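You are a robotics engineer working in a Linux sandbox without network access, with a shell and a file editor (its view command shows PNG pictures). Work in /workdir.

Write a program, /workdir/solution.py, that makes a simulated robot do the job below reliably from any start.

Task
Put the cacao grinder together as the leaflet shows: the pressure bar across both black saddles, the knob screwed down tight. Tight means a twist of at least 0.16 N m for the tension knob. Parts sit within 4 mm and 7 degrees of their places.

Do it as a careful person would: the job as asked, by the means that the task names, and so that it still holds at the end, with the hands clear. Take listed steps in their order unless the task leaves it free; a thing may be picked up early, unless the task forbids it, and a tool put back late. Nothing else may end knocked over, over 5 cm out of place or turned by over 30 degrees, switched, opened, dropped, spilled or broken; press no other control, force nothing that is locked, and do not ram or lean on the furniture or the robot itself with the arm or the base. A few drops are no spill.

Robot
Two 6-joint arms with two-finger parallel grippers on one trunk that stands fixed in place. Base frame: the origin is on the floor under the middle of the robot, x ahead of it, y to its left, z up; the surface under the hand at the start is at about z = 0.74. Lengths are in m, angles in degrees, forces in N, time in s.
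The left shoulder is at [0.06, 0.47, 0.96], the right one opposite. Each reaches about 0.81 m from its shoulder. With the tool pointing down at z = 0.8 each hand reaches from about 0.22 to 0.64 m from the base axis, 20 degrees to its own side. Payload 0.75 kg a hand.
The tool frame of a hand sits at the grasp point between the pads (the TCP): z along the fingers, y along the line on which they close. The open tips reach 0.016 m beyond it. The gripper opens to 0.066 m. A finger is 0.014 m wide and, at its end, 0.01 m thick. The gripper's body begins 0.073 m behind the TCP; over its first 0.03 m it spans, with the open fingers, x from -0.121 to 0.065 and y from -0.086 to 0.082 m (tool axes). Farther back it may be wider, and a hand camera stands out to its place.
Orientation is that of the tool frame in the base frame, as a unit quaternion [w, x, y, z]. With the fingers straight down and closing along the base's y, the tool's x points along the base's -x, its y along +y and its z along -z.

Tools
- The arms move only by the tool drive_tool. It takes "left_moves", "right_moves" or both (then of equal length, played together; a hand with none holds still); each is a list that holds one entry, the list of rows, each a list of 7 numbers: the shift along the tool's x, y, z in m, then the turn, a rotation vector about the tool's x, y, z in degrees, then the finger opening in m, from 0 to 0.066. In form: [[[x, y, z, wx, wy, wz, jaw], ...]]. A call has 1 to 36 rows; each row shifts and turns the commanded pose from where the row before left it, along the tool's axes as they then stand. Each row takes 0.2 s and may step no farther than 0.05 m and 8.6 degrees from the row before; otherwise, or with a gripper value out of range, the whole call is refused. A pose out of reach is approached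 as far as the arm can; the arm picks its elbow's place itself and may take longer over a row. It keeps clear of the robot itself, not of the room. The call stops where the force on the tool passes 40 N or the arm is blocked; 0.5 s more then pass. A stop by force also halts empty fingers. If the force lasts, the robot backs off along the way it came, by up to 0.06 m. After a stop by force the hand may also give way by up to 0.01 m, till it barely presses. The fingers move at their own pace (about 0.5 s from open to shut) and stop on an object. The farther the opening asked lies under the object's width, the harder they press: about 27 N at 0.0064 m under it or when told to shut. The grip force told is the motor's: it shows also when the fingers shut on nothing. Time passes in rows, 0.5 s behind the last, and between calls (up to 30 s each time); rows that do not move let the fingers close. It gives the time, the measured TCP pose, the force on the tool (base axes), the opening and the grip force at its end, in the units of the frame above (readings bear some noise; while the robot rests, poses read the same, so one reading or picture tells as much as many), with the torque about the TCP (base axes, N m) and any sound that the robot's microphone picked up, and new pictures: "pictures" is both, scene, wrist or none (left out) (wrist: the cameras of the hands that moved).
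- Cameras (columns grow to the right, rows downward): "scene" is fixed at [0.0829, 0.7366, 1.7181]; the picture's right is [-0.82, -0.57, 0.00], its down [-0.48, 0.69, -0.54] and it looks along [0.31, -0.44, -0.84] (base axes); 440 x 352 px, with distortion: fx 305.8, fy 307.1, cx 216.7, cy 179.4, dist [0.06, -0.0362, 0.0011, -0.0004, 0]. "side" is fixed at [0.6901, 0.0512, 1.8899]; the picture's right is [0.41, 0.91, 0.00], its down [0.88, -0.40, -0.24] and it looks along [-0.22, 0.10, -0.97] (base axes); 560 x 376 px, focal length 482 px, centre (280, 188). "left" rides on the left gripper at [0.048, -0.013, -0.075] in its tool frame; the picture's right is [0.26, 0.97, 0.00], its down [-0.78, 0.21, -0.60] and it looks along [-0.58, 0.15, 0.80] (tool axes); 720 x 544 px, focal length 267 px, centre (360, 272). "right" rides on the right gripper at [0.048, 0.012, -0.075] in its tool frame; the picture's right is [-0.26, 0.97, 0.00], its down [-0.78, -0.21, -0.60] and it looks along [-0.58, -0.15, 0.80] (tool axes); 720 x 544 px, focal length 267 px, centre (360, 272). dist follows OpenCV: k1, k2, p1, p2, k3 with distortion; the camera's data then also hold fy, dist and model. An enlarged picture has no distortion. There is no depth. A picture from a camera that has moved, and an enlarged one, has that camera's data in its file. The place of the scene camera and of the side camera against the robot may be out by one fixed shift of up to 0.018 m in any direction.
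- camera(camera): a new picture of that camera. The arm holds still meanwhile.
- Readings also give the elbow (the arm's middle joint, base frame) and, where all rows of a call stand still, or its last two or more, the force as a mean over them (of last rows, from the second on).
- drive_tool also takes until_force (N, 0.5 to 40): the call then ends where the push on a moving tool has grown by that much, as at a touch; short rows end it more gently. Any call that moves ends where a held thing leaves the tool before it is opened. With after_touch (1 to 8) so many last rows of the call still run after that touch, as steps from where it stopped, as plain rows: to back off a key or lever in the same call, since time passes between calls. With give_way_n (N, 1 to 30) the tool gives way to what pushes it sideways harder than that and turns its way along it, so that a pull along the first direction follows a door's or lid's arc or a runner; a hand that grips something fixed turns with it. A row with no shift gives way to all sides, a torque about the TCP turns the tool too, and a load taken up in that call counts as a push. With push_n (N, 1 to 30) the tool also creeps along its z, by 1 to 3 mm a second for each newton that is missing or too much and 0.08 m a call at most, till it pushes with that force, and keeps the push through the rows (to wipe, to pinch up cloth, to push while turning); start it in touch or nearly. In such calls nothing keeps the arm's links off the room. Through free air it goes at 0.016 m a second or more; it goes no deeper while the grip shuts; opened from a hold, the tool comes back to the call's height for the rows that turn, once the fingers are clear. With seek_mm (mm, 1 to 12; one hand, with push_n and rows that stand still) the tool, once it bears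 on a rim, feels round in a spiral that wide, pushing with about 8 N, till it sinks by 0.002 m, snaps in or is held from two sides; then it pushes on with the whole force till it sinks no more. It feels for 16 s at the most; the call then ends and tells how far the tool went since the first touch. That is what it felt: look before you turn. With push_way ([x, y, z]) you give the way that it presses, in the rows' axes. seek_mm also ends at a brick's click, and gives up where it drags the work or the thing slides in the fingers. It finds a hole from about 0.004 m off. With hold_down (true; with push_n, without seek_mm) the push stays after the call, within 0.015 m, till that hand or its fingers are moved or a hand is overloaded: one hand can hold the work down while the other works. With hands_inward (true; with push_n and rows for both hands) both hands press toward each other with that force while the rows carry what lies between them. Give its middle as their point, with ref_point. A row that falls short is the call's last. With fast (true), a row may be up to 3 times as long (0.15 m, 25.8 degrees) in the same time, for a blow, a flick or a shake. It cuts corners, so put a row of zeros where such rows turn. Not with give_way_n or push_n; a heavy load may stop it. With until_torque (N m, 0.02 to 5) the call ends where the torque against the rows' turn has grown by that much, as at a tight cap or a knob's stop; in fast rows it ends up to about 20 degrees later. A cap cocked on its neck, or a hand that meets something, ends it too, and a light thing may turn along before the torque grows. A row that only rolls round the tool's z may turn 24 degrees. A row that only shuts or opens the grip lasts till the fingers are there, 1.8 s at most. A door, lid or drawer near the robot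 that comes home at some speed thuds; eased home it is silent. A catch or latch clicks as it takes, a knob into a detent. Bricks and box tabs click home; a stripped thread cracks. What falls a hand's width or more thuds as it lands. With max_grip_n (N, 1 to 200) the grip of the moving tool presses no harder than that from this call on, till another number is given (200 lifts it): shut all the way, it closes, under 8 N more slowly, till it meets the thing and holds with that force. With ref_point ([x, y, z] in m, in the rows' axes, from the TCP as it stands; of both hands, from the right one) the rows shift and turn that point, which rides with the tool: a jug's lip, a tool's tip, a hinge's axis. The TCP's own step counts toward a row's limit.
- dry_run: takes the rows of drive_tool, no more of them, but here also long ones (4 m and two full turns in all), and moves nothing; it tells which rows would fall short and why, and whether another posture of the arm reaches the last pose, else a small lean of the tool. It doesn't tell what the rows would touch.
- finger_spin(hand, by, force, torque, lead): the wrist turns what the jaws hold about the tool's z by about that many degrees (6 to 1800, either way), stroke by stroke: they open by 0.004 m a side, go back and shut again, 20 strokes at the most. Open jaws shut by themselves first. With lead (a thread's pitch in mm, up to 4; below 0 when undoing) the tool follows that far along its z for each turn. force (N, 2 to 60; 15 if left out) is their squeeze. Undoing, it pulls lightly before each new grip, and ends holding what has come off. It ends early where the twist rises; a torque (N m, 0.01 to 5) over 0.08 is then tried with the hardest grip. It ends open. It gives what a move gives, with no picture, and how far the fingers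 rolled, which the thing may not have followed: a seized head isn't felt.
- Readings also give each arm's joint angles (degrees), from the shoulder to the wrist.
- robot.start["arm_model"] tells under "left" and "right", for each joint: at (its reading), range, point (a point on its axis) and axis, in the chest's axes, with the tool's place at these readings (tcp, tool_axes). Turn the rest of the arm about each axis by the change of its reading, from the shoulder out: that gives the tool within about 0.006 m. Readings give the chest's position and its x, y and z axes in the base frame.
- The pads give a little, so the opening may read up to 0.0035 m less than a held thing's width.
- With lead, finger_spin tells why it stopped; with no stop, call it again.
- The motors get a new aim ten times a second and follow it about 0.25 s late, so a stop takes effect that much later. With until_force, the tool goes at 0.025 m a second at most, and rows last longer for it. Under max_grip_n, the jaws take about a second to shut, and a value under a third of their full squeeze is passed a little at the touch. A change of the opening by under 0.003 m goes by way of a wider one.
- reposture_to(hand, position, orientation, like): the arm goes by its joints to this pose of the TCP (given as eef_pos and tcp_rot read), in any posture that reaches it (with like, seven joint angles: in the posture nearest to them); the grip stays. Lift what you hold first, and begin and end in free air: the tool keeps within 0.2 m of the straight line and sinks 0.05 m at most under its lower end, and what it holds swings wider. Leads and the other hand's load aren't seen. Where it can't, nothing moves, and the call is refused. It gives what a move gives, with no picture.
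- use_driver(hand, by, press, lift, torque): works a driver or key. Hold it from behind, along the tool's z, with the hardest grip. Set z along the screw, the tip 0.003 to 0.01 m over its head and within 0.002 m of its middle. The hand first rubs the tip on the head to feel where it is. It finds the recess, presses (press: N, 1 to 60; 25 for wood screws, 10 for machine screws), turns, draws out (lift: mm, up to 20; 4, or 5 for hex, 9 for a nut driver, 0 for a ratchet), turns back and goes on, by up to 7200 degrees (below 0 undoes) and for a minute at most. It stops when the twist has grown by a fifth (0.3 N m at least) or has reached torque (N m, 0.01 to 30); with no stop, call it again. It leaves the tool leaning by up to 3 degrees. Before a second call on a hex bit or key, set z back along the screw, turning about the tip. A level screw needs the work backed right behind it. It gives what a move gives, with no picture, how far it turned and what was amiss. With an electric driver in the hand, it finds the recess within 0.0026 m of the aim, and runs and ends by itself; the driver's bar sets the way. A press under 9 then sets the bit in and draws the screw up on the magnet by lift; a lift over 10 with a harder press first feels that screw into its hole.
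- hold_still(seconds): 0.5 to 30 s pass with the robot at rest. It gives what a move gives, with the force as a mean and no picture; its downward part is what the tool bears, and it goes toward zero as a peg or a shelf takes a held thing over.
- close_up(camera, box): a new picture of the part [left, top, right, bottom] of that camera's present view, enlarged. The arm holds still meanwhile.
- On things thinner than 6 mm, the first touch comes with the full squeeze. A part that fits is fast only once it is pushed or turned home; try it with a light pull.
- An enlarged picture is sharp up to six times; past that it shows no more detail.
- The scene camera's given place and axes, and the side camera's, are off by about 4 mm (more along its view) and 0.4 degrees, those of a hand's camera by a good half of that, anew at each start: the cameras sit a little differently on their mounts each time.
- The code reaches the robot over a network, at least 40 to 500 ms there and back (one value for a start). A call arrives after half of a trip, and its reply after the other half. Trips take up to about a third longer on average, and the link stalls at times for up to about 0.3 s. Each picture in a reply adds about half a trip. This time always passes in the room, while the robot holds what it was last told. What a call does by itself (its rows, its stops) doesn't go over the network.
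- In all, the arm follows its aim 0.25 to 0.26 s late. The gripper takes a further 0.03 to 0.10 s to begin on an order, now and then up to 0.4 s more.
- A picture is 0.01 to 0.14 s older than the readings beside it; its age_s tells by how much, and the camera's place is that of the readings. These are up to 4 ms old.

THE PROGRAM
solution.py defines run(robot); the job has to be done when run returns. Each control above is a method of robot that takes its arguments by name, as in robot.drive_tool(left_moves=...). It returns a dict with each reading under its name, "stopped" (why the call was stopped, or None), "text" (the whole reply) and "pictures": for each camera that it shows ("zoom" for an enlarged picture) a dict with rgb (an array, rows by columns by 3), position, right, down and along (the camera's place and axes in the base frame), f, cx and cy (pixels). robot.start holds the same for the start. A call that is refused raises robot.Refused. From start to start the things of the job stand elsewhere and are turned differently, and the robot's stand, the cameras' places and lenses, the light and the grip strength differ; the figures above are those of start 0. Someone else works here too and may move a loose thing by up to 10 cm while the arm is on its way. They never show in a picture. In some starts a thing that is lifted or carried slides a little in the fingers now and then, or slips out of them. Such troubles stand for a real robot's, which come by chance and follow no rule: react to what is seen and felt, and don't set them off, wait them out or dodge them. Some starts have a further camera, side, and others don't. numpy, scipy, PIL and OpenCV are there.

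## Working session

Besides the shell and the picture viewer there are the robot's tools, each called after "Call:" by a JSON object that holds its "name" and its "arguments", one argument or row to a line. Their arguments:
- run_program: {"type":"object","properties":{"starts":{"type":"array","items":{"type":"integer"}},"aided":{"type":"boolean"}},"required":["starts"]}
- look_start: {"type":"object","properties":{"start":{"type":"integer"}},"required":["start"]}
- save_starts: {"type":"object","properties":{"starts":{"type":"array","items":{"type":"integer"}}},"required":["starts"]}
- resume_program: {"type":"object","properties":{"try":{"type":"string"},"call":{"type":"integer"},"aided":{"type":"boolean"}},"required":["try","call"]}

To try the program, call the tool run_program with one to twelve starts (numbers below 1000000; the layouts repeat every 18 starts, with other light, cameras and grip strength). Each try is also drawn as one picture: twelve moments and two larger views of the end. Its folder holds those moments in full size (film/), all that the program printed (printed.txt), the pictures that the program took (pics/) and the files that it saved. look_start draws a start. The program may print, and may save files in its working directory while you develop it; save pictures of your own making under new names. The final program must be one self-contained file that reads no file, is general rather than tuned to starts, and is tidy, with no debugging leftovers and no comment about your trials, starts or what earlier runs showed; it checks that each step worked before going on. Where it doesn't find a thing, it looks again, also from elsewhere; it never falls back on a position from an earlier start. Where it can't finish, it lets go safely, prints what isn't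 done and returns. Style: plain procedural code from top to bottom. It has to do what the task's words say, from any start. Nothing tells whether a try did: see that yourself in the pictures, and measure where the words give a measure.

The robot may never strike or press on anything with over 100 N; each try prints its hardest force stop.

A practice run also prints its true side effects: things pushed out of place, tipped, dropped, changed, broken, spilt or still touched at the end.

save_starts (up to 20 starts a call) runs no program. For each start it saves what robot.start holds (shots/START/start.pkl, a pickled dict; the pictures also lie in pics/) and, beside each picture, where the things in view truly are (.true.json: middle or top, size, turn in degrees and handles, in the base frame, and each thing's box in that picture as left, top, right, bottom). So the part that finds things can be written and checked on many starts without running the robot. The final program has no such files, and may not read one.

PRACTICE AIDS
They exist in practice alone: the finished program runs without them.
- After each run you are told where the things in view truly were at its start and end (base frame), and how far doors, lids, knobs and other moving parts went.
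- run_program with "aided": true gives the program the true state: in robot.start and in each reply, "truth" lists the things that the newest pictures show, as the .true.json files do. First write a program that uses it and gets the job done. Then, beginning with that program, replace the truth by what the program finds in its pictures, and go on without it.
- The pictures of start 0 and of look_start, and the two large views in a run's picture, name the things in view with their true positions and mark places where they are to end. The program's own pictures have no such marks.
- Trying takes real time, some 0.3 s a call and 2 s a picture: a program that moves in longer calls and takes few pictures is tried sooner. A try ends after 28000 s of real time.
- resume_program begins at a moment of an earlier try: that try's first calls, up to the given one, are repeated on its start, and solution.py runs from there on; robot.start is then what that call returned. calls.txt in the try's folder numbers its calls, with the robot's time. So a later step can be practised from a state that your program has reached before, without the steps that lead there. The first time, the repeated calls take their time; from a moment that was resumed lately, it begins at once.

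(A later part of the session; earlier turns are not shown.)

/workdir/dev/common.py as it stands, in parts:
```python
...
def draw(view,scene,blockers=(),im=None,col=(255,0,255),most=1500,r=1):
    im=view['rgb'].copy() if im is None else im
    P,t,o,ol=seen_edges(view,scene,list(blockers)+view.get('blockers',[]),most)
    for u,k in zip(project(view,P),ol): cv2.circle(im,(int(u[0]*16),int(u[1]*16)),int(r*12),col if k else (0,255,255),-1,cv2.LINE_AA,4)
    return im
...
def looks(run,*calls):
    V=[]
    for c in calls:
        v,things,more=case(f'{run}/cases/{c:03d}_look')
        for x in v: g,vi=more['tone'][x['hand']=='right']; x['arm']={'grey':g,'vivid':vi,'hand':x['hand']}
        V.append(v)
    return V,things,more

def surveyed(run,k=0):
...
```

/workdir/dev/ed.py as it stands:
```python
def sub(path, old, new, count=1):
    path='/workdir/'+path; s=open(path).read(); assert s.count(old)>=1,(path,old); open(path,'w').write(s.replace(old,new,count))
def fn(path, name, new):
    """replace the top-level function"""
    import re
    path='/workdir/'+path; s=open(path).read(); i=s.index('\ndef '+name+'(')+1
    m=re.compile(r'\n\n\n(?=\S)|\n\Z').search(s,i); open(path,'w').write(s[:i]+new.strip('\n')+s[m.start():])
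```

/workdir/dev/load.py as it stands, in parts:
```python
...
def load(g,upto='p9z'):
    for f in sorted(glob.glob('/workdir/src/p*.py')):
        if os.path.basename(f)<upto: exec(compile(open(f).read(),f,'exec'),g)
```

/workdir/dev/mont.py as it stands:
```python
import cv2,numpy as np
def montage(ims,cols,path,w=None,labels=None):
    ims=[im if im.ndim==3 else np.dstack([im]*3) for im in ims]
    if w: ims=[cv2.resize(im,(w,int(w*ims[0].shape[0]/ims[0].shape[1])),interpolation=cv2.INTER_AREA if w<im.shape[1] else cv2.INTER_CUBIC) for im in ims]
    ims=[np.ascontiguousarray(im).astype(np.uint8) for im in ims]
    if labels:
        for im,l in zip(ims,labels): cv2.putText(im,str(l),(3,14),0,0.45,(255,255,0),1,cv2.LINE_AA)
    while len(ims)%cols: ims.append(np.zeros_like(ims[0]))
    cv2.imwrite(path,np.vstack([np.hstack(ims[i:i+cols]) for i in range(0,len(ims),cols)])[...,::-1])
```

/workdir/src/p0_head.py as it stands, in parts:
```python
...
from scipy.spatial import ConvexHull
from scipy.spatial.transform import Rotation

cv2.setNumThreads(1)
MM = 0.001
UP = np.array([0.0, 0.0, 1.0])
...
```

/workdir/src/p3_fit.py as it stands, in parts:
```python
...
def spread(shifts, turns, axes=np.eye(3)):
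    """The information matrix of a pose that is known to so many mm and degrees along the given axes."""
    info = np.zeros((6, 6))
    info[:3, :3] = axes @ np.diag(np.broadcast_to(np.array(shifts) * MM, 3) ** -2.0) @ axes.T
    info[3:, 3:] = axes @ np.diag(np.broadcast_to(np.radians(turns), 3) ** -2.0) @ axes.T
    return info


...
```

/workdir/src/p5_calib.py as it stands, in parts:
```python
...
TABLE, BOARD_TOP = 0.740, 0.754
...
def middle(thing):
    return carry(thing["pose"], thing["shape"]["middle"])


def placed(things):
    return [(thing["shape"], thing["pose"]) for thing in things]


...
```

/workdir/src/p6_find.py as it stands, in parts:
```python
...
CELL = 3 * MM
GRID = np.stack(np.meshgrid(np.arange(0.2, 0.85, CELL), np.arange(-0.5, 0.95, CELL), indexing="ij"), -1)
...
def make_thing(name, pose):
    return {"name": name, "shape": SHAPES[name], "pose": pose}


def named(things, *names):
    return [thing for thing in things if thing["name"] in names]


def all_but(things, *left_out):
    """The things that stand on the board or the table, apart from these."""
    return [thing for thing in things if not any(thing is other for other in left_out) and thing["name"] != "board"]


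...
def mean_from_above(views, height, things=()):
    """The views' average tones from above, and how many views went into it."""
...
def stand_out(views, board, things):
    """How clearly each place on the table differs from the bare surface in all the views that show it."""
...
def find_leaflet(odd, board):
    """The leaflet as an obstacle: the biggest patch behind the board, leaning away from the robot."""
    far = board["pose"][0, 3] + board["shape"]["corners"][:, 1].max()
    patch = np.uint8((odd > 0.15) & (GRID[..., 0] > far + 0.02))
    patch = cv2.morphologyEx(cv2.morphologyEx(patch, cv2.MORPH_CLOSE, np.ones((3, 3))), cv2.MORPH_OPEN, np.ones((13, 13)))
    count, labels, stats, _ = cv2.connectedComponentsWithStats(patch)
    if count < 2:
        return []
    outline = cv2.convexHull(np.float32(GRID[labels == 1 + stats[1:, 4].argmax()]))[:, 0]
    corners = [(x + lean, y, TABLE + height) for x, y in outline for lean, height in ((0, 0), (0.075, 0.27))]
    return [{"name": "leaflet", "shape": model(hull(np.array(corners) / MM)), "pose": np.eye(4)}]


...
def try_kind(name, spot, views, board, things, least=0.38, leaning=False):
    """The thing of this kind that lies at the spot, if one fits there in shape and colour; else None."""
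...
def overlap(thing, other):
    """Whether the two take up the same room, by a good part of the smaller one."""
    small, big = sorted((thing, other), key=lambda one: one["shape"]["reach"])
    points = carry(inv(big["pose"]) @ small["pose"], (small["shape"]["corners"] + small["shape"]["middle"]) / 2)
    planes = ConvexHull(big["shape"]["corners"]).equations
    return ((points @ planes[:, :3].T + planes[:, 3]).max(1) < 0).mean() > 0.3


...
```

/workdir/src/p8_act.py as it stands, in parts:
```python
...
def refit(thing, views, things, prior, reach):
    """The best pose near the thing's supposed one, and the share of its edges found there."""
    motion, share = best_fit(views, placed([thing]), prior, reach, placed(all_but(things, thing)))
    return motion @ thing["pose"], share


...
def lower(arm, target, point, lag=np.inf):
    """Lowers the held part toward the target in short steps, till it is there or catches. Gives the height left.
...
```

```bash
cd /workdir; sed -n 60,100p dev/common.py; cat > dev/t24.py <<'E'
from common import *
import common
run='051_start106'; ims=[]
for calls in ((275,285),(588,596),(1100,1108),(1259,1267)):
    V,things,more=looks(run,*calls)
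    views=[v for vs in V for v in vs[1:]]
    board=named(things,'board')[0]; spot=more['point']-0.01*UP
    for leaning in (False,True):
        t=try_kind('scraper',spot,views,board,all_but(things),0.28,leaning)
        if t is None: print(calls,leaning,None); continue
        print(calls,leaning,middle(t),t['pose'][2,:3],t['share'],[o['name'] for o in all_but(things) if overlap(t,o)],[round(refit(t,[v],things,spread(2,3),3*MM)[1],2) for v in views])
        if not leaning:
            for v in views: ims.append(cv2.resize(draw(v,[(t['shape'],t['pose'])],placed(all_but(things)),r=2),(480,363))[...,::-1])
cv2.imwrite('/tmp/a.png',np.vstack([np.hstack(ims[i:i+4]) for i in range(0,len(ims)//4*4,4)]))
E
cd dev; python t24.py; cat ../src/p2_parts.py | sed -n 1,200p
```

```text
    for x in things:
        if x['name'] in GRIPS and x['name'] not in('drum','cradle'):
            sh=x['shape']; R=x['pose'][:3,:3]; N=ConvexHull(sh['corners']).equations[:,:3]@R.T; n=N[N[:,2].argmin()]
            if n[2]<-0.99: R=swing(n,-UP)@R
            low=carry(x['pose'],sh['corners']); sf=surface_at(b,low[low[:,2].argmin()])
            if abs(low[:,2].min()-sf)<0.005: x['pose']=resting(sh,R,middle(x),sf)
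            if x['name']=='bar': x['pose']=resting(sh,swing(R[:,2],UP*np.sign(R[2,2]))@R,middle(x),surface_at(b,middle(x)))
            low=carry(x['pose'],sh['corners']); x['pose']=shift(z=max(0,(surface_at(b,low)-low[:,2]).max()))@x['pose']
    return arms,things

def case(path):
    V,things,more=pickle.load(open(glob.glob('/workdir/runs/'+path+'*')[0],'rb'))
    for t in things: t.setdefault('shape',SHAPES.get(t['name']))
    views=[{**v,'rgb':cv2.imdecode(v['jpg'],1),'blurred':{},'blockers':[(fingers(round(v['opening']/MM),1.0),v['tool'])]} for v in V]
    return views,things,more
def d6(T,p=None):
    p=np.zeros(3) if p is None else p
    return f'{((carry(T,p)-p)*1000).round(1)} {rotvec(T).round(1)}'
def rectify(view,T,z,xs,ys,px=0.1):
    X,Y=np.meshgrid(np.arange(*xs,px),np.arange(*ys,px)); P=carry(T,np.dstack([X,Y,0*X+z])*MM); u=project(view,P).astype(np.float32)
    im=cv2.remap(view['rgb'],u[...,0],u[...,1],cv2.INTER_CUBIC)
    for x in range(int(xs[0]),int(xs[1])): cv2.line(im,(int((x-xs[0])/px),0),(int((x-xs[0])/px),14 if x%5==0 else 6),(255,0,0) if x else (0,0,255),1)
    for y in range(int(ys[0]),int(ys[1])): cv2.line(im,(0,int((y-ys[0])/px)),(14 if y%5==0 else 6,int((y-ys[0])/px)),(255,0,0) if y else (0,0,255),1)
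    return im
def topview(things,title='',px=2.2):
    im=np.full((int(560/px),int(1200/px),3),150,np.uint8); P=lambda c:np.int32(np.stack([(0.82-c[:,1])*1000/px,(0.8-c[:,0])*1000/px],1))
    col={'board':(120,170,120),'base':(240,240,240),'drum':(70,70,70),'cradle':(160,90,40),'scraper':(40,40,220),'seat':(0,200,240),'holder':(90,150,200),'rest':(90,150,200),'ring':(255,255,255),'bar':(210,210,210),'leaflet':(200,230,230),'runner':(110,90,110),'spring':(255,0,255)}
    for t in sorted(things,key=lambda t:(t['name']!='board',middle(t)[2])):
        for so in t['shape']['solids']: cv2.fillConvexPoly(im,cv2.convexHull(P(carry(t['pose'],so['corners']))),col.get(t['name'],(20,20,20)))
    for k in(1,-1): cv2.circle(im,tuple(P(np.array([[0.06,0.47*k]]))[0].tolist()),int(600/px),(0,0,0),1)
    cv2.putText(im,str(title),(5,20),0,.7,(0,255,255),2); return im

def looks(run,*calls):
    V=[]
    for c in calls:
        v,things,more=case(f'{run}/cases/{c:03d}_look')
        for x in v: g,vi=more['tone'][x['hand']=='right']; x['arm']={'grey':g,'vivid':vi,'hand':x['hand']}
        V.append(v)
    return V,things,more

def surveyed(run,k=0):
(275, 285) False [0.736 0.106 0.745] [-0.     0.997  0.077] 0.479600651517752 ['leaflet'] [np.float64(0.57), np.float64(0.59)]
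(275, 285) True [0.736 0.106 0.747] [0. 1. 0.] 0.5006287291582455 ['leaflet'] [np.float64(0.53), np.float64(0.59)]
(588, 596) False [0.736 0.105 0.745] [0.    0.997 0.077] 0.548955017226019 ['leaflet'] [np.float64(0.6), np.float64(0.66)]
(588, 596) True [0.736 0.105 0.745] [0.    0.997 0.077] 0.5494173457381873 ['leaflet'] [np.float64(0.6), np.float64(0.66)]
(1100, 1108) False [0.736 0.105 0.745] [0.    0.997 0.077] 0.5380465060500178 ['leaflet'] [np.float64(0.61), np.float64(0.64)]
(1100, 1108) True [0.736 0.105 0.745] [0.    0.997 0.077] 0.5366873163490907 ['leaflet'] [np.float64(0.62), np.float64(0.64)]
(1259, 1267) False [0.736 0.105 0.745] [-0.     0.997  0.077] 0.6253802692691335 ['leaflet'] [np.float64(0.62), np.float64(0.66)]
(1259, 1267) True None


# ---------------------------------------------------------------- the parts and the hand
# In the grinder's frame x runs along the runners' axles, the front looks along -y and z = 0 is its foot.

def square(half, z0, z1):
    return block((-half, half), (-half, half), (z0, z1))


def base_shape():
    angle = np.radians(np.arange(0, 360, 9))
    outline = np.stack([np.cos(angle), np.sin(angle)], 1)
    outline /= norm(outline, 3.7, axis=1, keepdims=True)
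    body = hull([(*point * half, z) for half, z in ((99.9, 4.7), (98.3, 45), (96.8, 60.2), (89, 67.5))
                 for point in outline], smooth=True)
    return model(body, rod(72, 67.5, 72), *SHAFT["solids"])


def cradle_shape():
    solids = [pierced(block((-22.75, 22.75), (-12.9, 12.9), (40.6, 59), 0.35), square(7.46, 40.6, 59))]
    for s in (1, -1):
        solids.append(pierced(block((-7.9, 7.9), (s * 12.9, s * 86), (47, 58.9), 0.35),
                              block((-2.95, 2.95), (s * 43.86, s * 81.55), (47, 58.9))))
        for xs in ((s * 23.6, s * 32.45), (s * 68.9, s * 77.6)):
            sole = ((33.94, 0), (33.94, 8.75), (16.97, 15.8))
            prong = ((4.54, 15.8), (16.97, 15.8), (11.95, 41), (6.38, 41), (4.54, 37.8))
            solids.append(hull([(x, k * y, z) for x in xs for k in (1, -1) for y, z in sole], 0.35))
            solids += [hull([(x, k * y, z) for x in xs for y, z in prong], 0.35) for k in (1, -1)]
        solids += [block((s * 32.45, s * 68.9), (k * 28.4, k * 33.94), (0, 8.4), 0.35) for k in (1, -1)]
    return model(*solids)


def finger(side, opening, grown=0.0):
    """The two solids of a finger in the tool frame, the opening in mm."""
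    layers = (((-1.6, 8.4), (0, 1.8), 16.4 + grown), ((-19.9, 18.4), (5.2, 25.4), -34.6), ((-26, 30), (6, 29), -47),
              ((-28, 30), (7, 29), -57), ((-23, 21), (8, 29), -73))
    return [hull([(x + i * grown, side * (opening / 2 + y + j * grown), z) for xs, ys, z in part
                  for i, x in zip((-1, 1), xs) for j, y in zip((-1, 1), ys)]) for part in (layers[:2], layers[1:])]


SHAFT = model(rod(8.8, 72, 122.8), square(5.9, 122.8, 164.5), square(4.4, 164.5, 166.5), rod(3.85, 166.5, 206.3),
              rod(2.95, 206.3, 208))
SHAPES = {
    "base": base_shape(),
    "drum": model(pierced(rod(95, 0, 71.6), rod(93.3, 0, 71.6)), pierced(rod(93.3, 0, 13.2), rod(9.3, 0, 13.2)),
                  pierced(rod(15.75, 13.2, 48.8), rod(9.3, 13.2, 48.8)), pierced(rod(15.15, 48.8, 50), rod(9.3, 48.8, 50))),
    "ring": model(pierced(rod(16, 0, 8), rod(9, 1, 7), rod(9.9, 0, 8))),
    "cradle": cradle_shape(),
    "runner": model(rod(26, -16.3, 16.3, 2), rod(4, -26.5, 26.5, 0.8)),
    "saddle": model(block((-26.6, 26.6), (-7.9, 7.9), (26.5, 38), 0.8),
                    *[block((s * 18.65, s * 26.65), (-4, 4), (0, 26.5), 0.6) for s in (1, -1)]),
    "scraper": model(block((-21, 21), (-6.8, 6.8), (62.1, 78), 1.2), block((-18.2, 18.2), (-2, 2), (0, 62.1), 0.5)),
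    "bar": model(pierced(hull([(x, k * y, z) for x in (-68, 68) for k in (1, -1)
                               for y, z in ((10.25, 0), (11, 0.75), (11, 9.25), (10.25, 10))]),
                         square(6.3, 1.3, 8.7), square(7.6, 0, 10))),
    "seat": model(pierced(rod(13, 0, 8), rod(4.4, 0.8, 7.2), rod(5.2, 0, 8))),
    "spring": model(pierced(rod(9.2, 0, 20, 1), rod(6.8, 0, 20))),
    "knob": model(star(17.8, 1.75, 5, 12.5, 25, 1.7), rod(9.9, 0, 12.5)),
    "board": model(block((-420, 420), (-180, 180), (-14, 0), 1.5)),
    "holder": model(block((-25, 25), (-38.5, 38.5), (0, 40))),
    "rest": model(block((-70, 70), (-24, 24), (0, 9))),
}
HAND_BODY = [block((-30, 20), (-84, 82), (-103, -74)), block((40, 64), (-24, 24), (-92, -68)),
             block((-41, -30), (-30, 30), (-103, -85)), block((-119, -78), (-23, 23), (-130, -95)),
             block((-78, -30), (-18, 18), (-125, -103)), block((-42, 28), (-30, 30), (-230, -103))]
```

View /tmp/a.png

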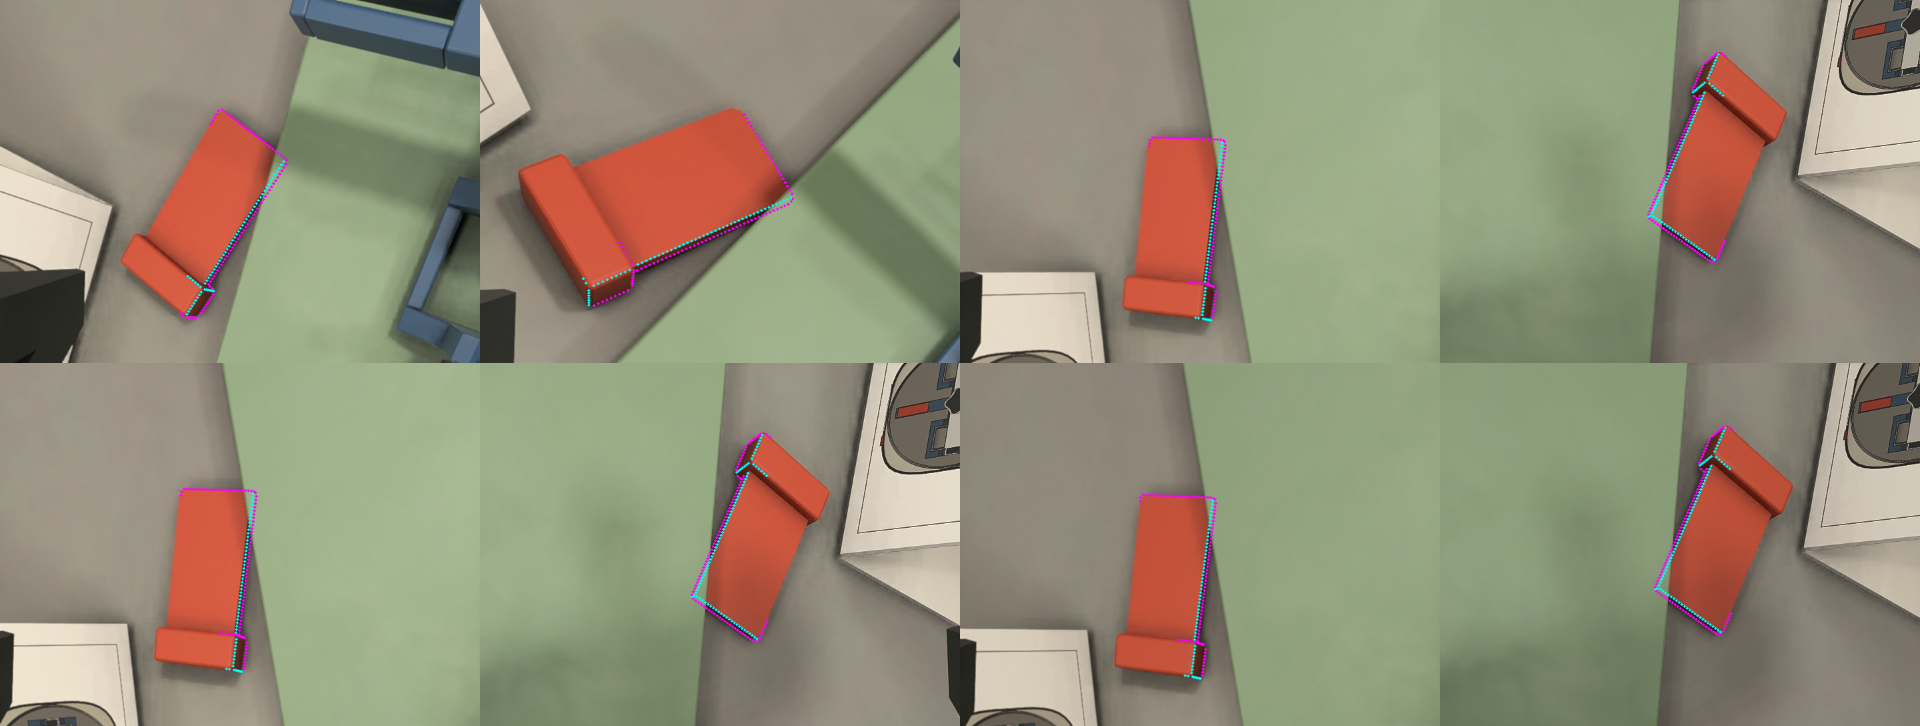

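```bash
cd /workdir; sed -n 100,125p dev/common.py; python - <<'E'
import json,glob
for s in range(18):
    T={}
    for f in glob.glob(f'/workdir/shots/{s}/pics/*.true.json'):
        for t in json.load(open(f))['things']: T[t['name']]=t
    l=[t for n,t in T.items() if 'leaf' in n.lower()]; b=[t for n,t in T.items() if 'board' in n.lower()]
    print(s,[{k:v for k,v in t.items() if k!='box'} for t in l],[ (t['centre'],t['yaw']) for t in b])
E
cat > dev/t25.py <<'E'
from common import *
for f in sorted(glob.glob('/workdir/runs/0[45][0-9]*/cases/*_lying_drum.pkl')):
    run=f.split('/')[-3]
    V,things,more=pickle.load(open(f,'rb'))
    l=[t for t in things if t['name']=='leaflet']; b=[t for t in things if t['name']=='board'][0]
    if l:
        c=l[0]['shape']['corners']; c=c[c[:,2]<0.75]
        print(run,int(run.split('start')[1])%18,'x',(c[:,0].min()*1000).round(),(c[:,0].max()*1000).round(),'y',(c[:,1].min()*1000).round(),(c[:,1].max()*1000).round(),'far',round((b['pose'][0,3]+.18)*1000))
    else: print(run,'none')
E
cd dev; python t25.py | sort -k2,2n | uniq | tail -70
```

```text
def surveyed(run,k=0):
    V,E=pickle.load(open(sorted(glob.glob(f'/workdir/runs/{run}*/cases/*_survey.pkl'))[k],'rb'))
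    arms={h:{'hand':h,'side':1 if h=='left' else -1,'errors':USUAL_ERRORS.copy(),'eye':E[h],'load':0.0} for h in E}
    views=[place_view({**v,'rgb':cv2.imdecode(v['jpg'],1),'blurred':{},'arm':arms[v['hand']]}) for v in V]; n=len(V)//3
    wide,sharp=views[:n],views[n:]; arms=list(arms.values())
    cp=sorted(glob.glob(f'/workdir/runs/{run}*/cp/*.pkl'),key=lambda f:int(os.path.basename(f)[:-4]))
    A,things,_,_=pickle.load(open(cp[0],'rb'))
    for a,b in zip(arms,A): a.update(b)
    for t in things: t.setdefault('shape',SHAPES.get(t['name']))
    for v in views: place_view(v)
    return arms,wide,sharp,things

def cp(run,call=None):
    fs=sorted(glob.glob(f'/workdir/runs/{run}/cp/*.pkl'),key=lambda f:int(os.path.basename(f)[:-4]))
    A,things,more,_=pickle.load(open(fs[0] if call is None else f'/workdir/runs/{run}/cp/{call}.pkl','rb'))
    for t in things: t.setdefault('shape',SHAPES.get(t['name']))
    return A,things
0 [] []
1 [] [([0.477, 0.168, 0.747], -91.0)]
2 [] []
3 [] [([0.423, 0.16, 0.747], -90.0)]
4 [] []
5 [] [([0.473, 0.21, 0.747], -90.0)]
6 [] [([0.471, 0.292, 0.747], -89.0)]
7 [] []
8 [] []
9 [] [([0.479, 0.179, 0.747], -90.0)]
10 [] []
11 [] [([0.429, 0.088, 0.747], -90.0)]
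12 [] []
13 [] [([0.427, 0.265, 0.747], -90.0)]
14 [] [([0.522, 0.264, 0.747], -91.0)]
15 [] [([0.473, 0.21, 0.747], -90.0)]
16 [] []
17 [] []
040_start36 0 x 722.0 848.0 y 82.0 583.0 far 657
048_start72 0 x 722.0 848.0 y 79.0 583.0 far 657
051_start108 0 x 722.0 848.0 y 79.0 580.0 far 657
040_start37 1 x 710.0 848.0 y -56.0 427.0 far 663
048_start73 1 x 710.0 848.0 y -59.0 427.0 far 663
046_start74 2 x 713.0 848.0 y -8.0 481.0 far 662
045_start57 3 x 629.0 848.0 y -68.0 448.0 far 608
046_start75 3 x 629.0 848.0 y -68.0 451.0 far 608
046_start76 4 x 731.0 848.0 y -59.0 430.0 far 651
045_start59 5 x 713.0 848.0 y -32.0 436.0 far 665
046_start78 6 x 695.0 848.0 y -23.0 475.0 far 655
045_start61 7 x 779.0 848.0 y 16.0 487.0 far 705
047_start80 8 x 692.0 848.0 y 67.0 547.0 far 657
047_start81 9 x 704.0 848.0 y -65.0 436.0 far 656
040_start46 10 x 716.0 848.0 y -146.0 328.0 far 656
045_start64 10 x 719.0 848.0 y -146.0 325.0 far 657
047_start83 11 x 689.0 848.0 y -188.0 325.0 far 615
047_start84 12 x 731.0 848.0 y 64.0 538.0 far 659
047_start85 13 x 680.0 848.0 y -71.0 436.0 far 608
040_start32 14 x 773.0 848.0 y -47.0 418.0 far 705
040_start50 14 x 773.0 848.0 y -44.0 415.0 far 706
045_start68 14 x 773.0 848.0 y -44.0 421.0 far 705
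046_start86 14 x 773.0 848.0 y -47.0 418.0 far 706
050_start104 14 x 773.0 848.0 y -47.0 418.0 far 706
051_start122 14 x 773.0 848.0 y -47.0 418.0 far 706
048_start87 15 x 713.0 848.0 y -74.0 409.0 far 650
051_start105 15 x 713.0 848.0 y -74.0 412.0 far 650
048_start88 16 x 731.0 848.0 y 64.0 535.0 far 708
051_start106 16 x 728.0 848.0 y 73.0 535.0 far 708
048_start89 17 x 740.0 848.0 y -92.0 394.0 far 654
051_start107 17 x 743.0 848.0 y -95.0 397.0 far 654
```

```bash
cd /workdir/dev; cat > t26.py <<'E'
from common import *
ims=[]; store={}
for run in ('051_start106','046_start75','051_start122','051_start105','046_start78','047_start80','047_start83','051_start107'):
    arms,wide,sharp,things=surveyed(run)
    big=[t for t in things if t['name'] in('base','drum','cradle','board','holder','rest')]
    board=named(big,'board')[0]
    odd,height=stand_out(wide,board,all_but(big))
    img=mean_from_above(wide,TABLE,all_but(big))[0][...,0]
    store[run]=(odd,img,board['pose'])
    a=np.uint8(np.clip(odd*500,0,255))[110:]; b=np.uint8(np.clip(128+img*80,0,255))[110:]
    im=cv2.cvtColor(np.vstack([a,b]),cv2.COLOR_GRAY2BGR)
    l=find_leaflet(odd,board)[0]['shape']['corners']; l=l[l[:,2]<0.75]
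    P=cv2.convexHull(np.int32(np.stack([(l[:,1]+0.5)/CELL,(l[:,0]-0.2)/CELL-110],1)))
    cv2.polylines(im,[P],True,(0,0,255)); cv2.polylines(im,[P+[0,a.shape[0]]],True,(0,0,255))
    im=cv2.resize(im[:,60:420],None,fx=2,fy=2); cv2.putText(im,run,(5,20),0,.7,(0,255,255),2); ims.append(im)
pickle.dump(store,open('/tmp/odd.pkl','wb'))
cv2.imwrite('/tmp/a.png',np.vstack([np.hstack(ims[i:i+2]) for i in range(0,len(ims),2)]))
E
time python t26.py
```

```text
real	0m27.968s
user	0m26.938s
sys	0m0.928s
```

View /tmp/a.png

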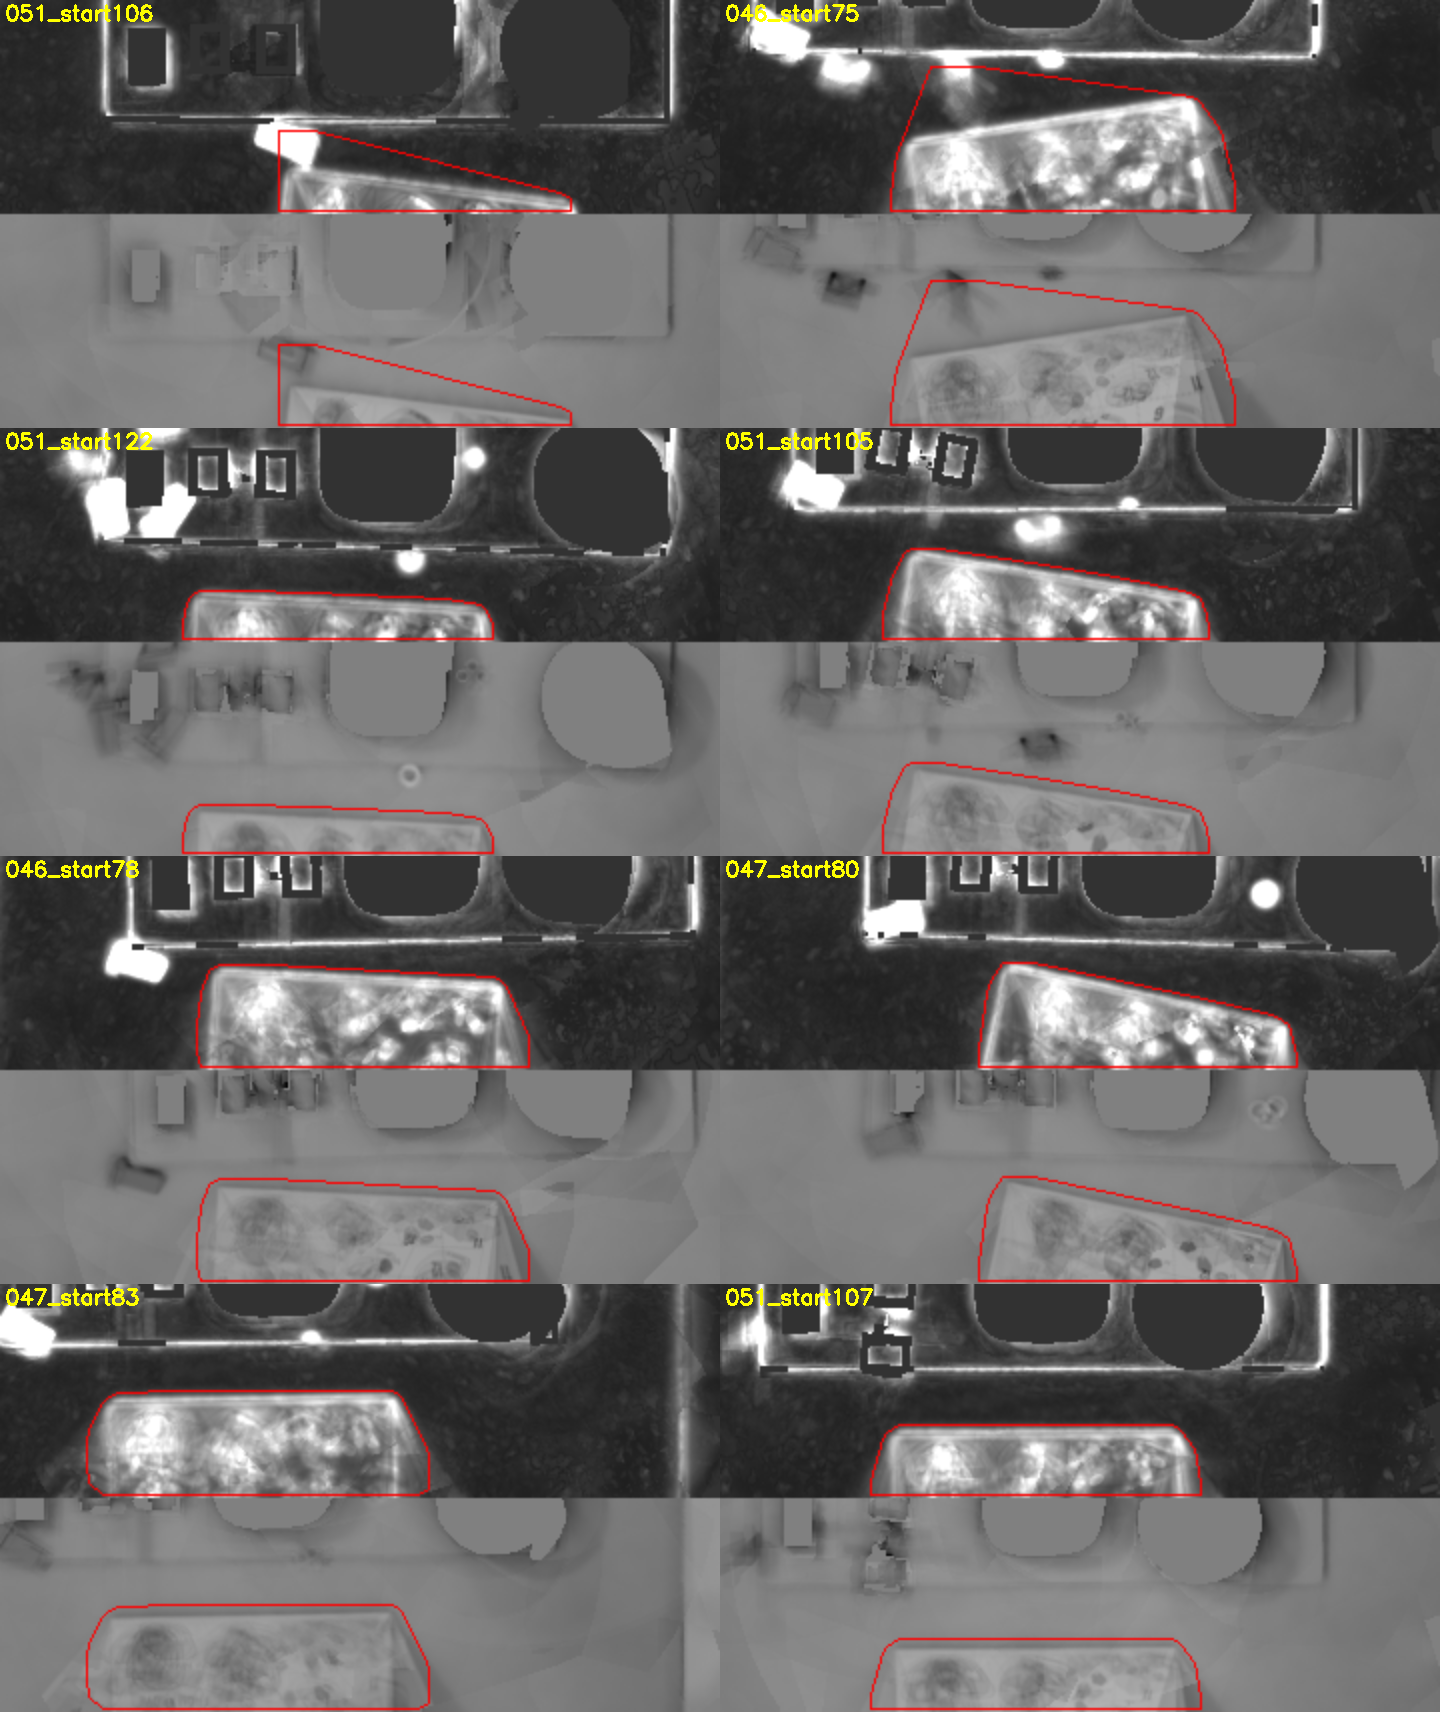

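```bash
cd /workdir; cp -r src bak/src_ctx15; head -40 src/p0_head.py; python - <<'E'
import sys; sys.path.insert(0,'dev')
from ed import *
sub('src/p6_find.py','''    outline = cv2.convexHull(np.float32(GRID[labels == 1 + stats[1:, 4].argmax()]))[:, 0]
''','''    patch = labels == 1 + stats[1:, 4].argmax()
    slope, front = siegelslopes(GRID[patch.argmax(0), 0, 0][patch.any(0)], GRID[0, patch.any(0), 1])
    outline = cv2.convexHull(np.float32(GRID[patch & (GRID[..., 0] > front + slope * GRID[..., 1] - CELL)]))[:, 0]
''')
sub('src/p6_find.py','''"""The leaflet as an obstacle: the biggest patch behind the board, leaning away from the robot."""''','''"""The leaflet as an obstacle: the biggest patch behind the board, with a straight front that leans away."""''')
sub('src/p0_head.py','from scipy.spatial.transform import Rotation\n','from scipy.spatial.transform import Rotation\nfrom scipy.stats import siegelslopes\n')
E
cd dev; cat > t27.py <<'E'
from common import *
ims=[]
for run,(odd,img,P) in pickle.load(open('/tmp/odd.pkl','rb')).items():
    board=make_thing('board',P)
    im=cv2.cvtColor(np.uint8(np.clip(odd*500,0,255))[110:],cv2.COLOR_GRAY2BGR)
    l=find_leaflet(odd,board)[0]['shape']['corners']; l=l[l[:,2]<0.75]
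    P=cv2.convexHull(np.int32(np.stack([(l[:,1]+0.5)/CELL,(l[:,0]-0.2)/CELL-110],1)))
    cv2.polylines(im,[P],True,(0,0,255))
    im=cv2.resize(im[:,60:420],None,fx=1.5,fy=1.5); ims.append(im)
cv2.imwrite('/tmp/a.png',np.vstack([np.hstack(ims[i:i+2]) for i in range(0,len(ims),2)]))
E
python t27.py
```

```text
"""Puts the cacao grinder together, steering by the hand cameras and shape models of the parts."""
import functools
import itertools

import cv2
import numpy as np
from scipy.spatial import ConvexHull
from scipy.spatial.transform import Rotation

cv2.setNumThreads(1)
MM = 0.001
UP = np.array([0.0, 0.0, 1.0])
inv = np.linalg.inv
norm = np.linalg.norm


# ---------------------------------------------------------------- poses

def rot(x=0.0, y=0.0, z=0.0):
    """Rotation matrix of a rotation vector in degrees."""
    return cv2.Rodrigues(np.radians([x, y, z]))[0]


def rotvec(R):
    return Rotation.from_matrix(R[:3, :3]).as_rotvec(degrees=True)


def frame(R=None, p=(0, 0, 0)):
    T = np.eye(4)
    if R is not None:
        T[:3, :3] = R
    T[:3, 3] = p
    return T


def shift(x=0.0, y=0.0, z=0.0):
    return frame(p=(x, y, z))


def turn(x=0.0, y=0.0, z=0.0):
```

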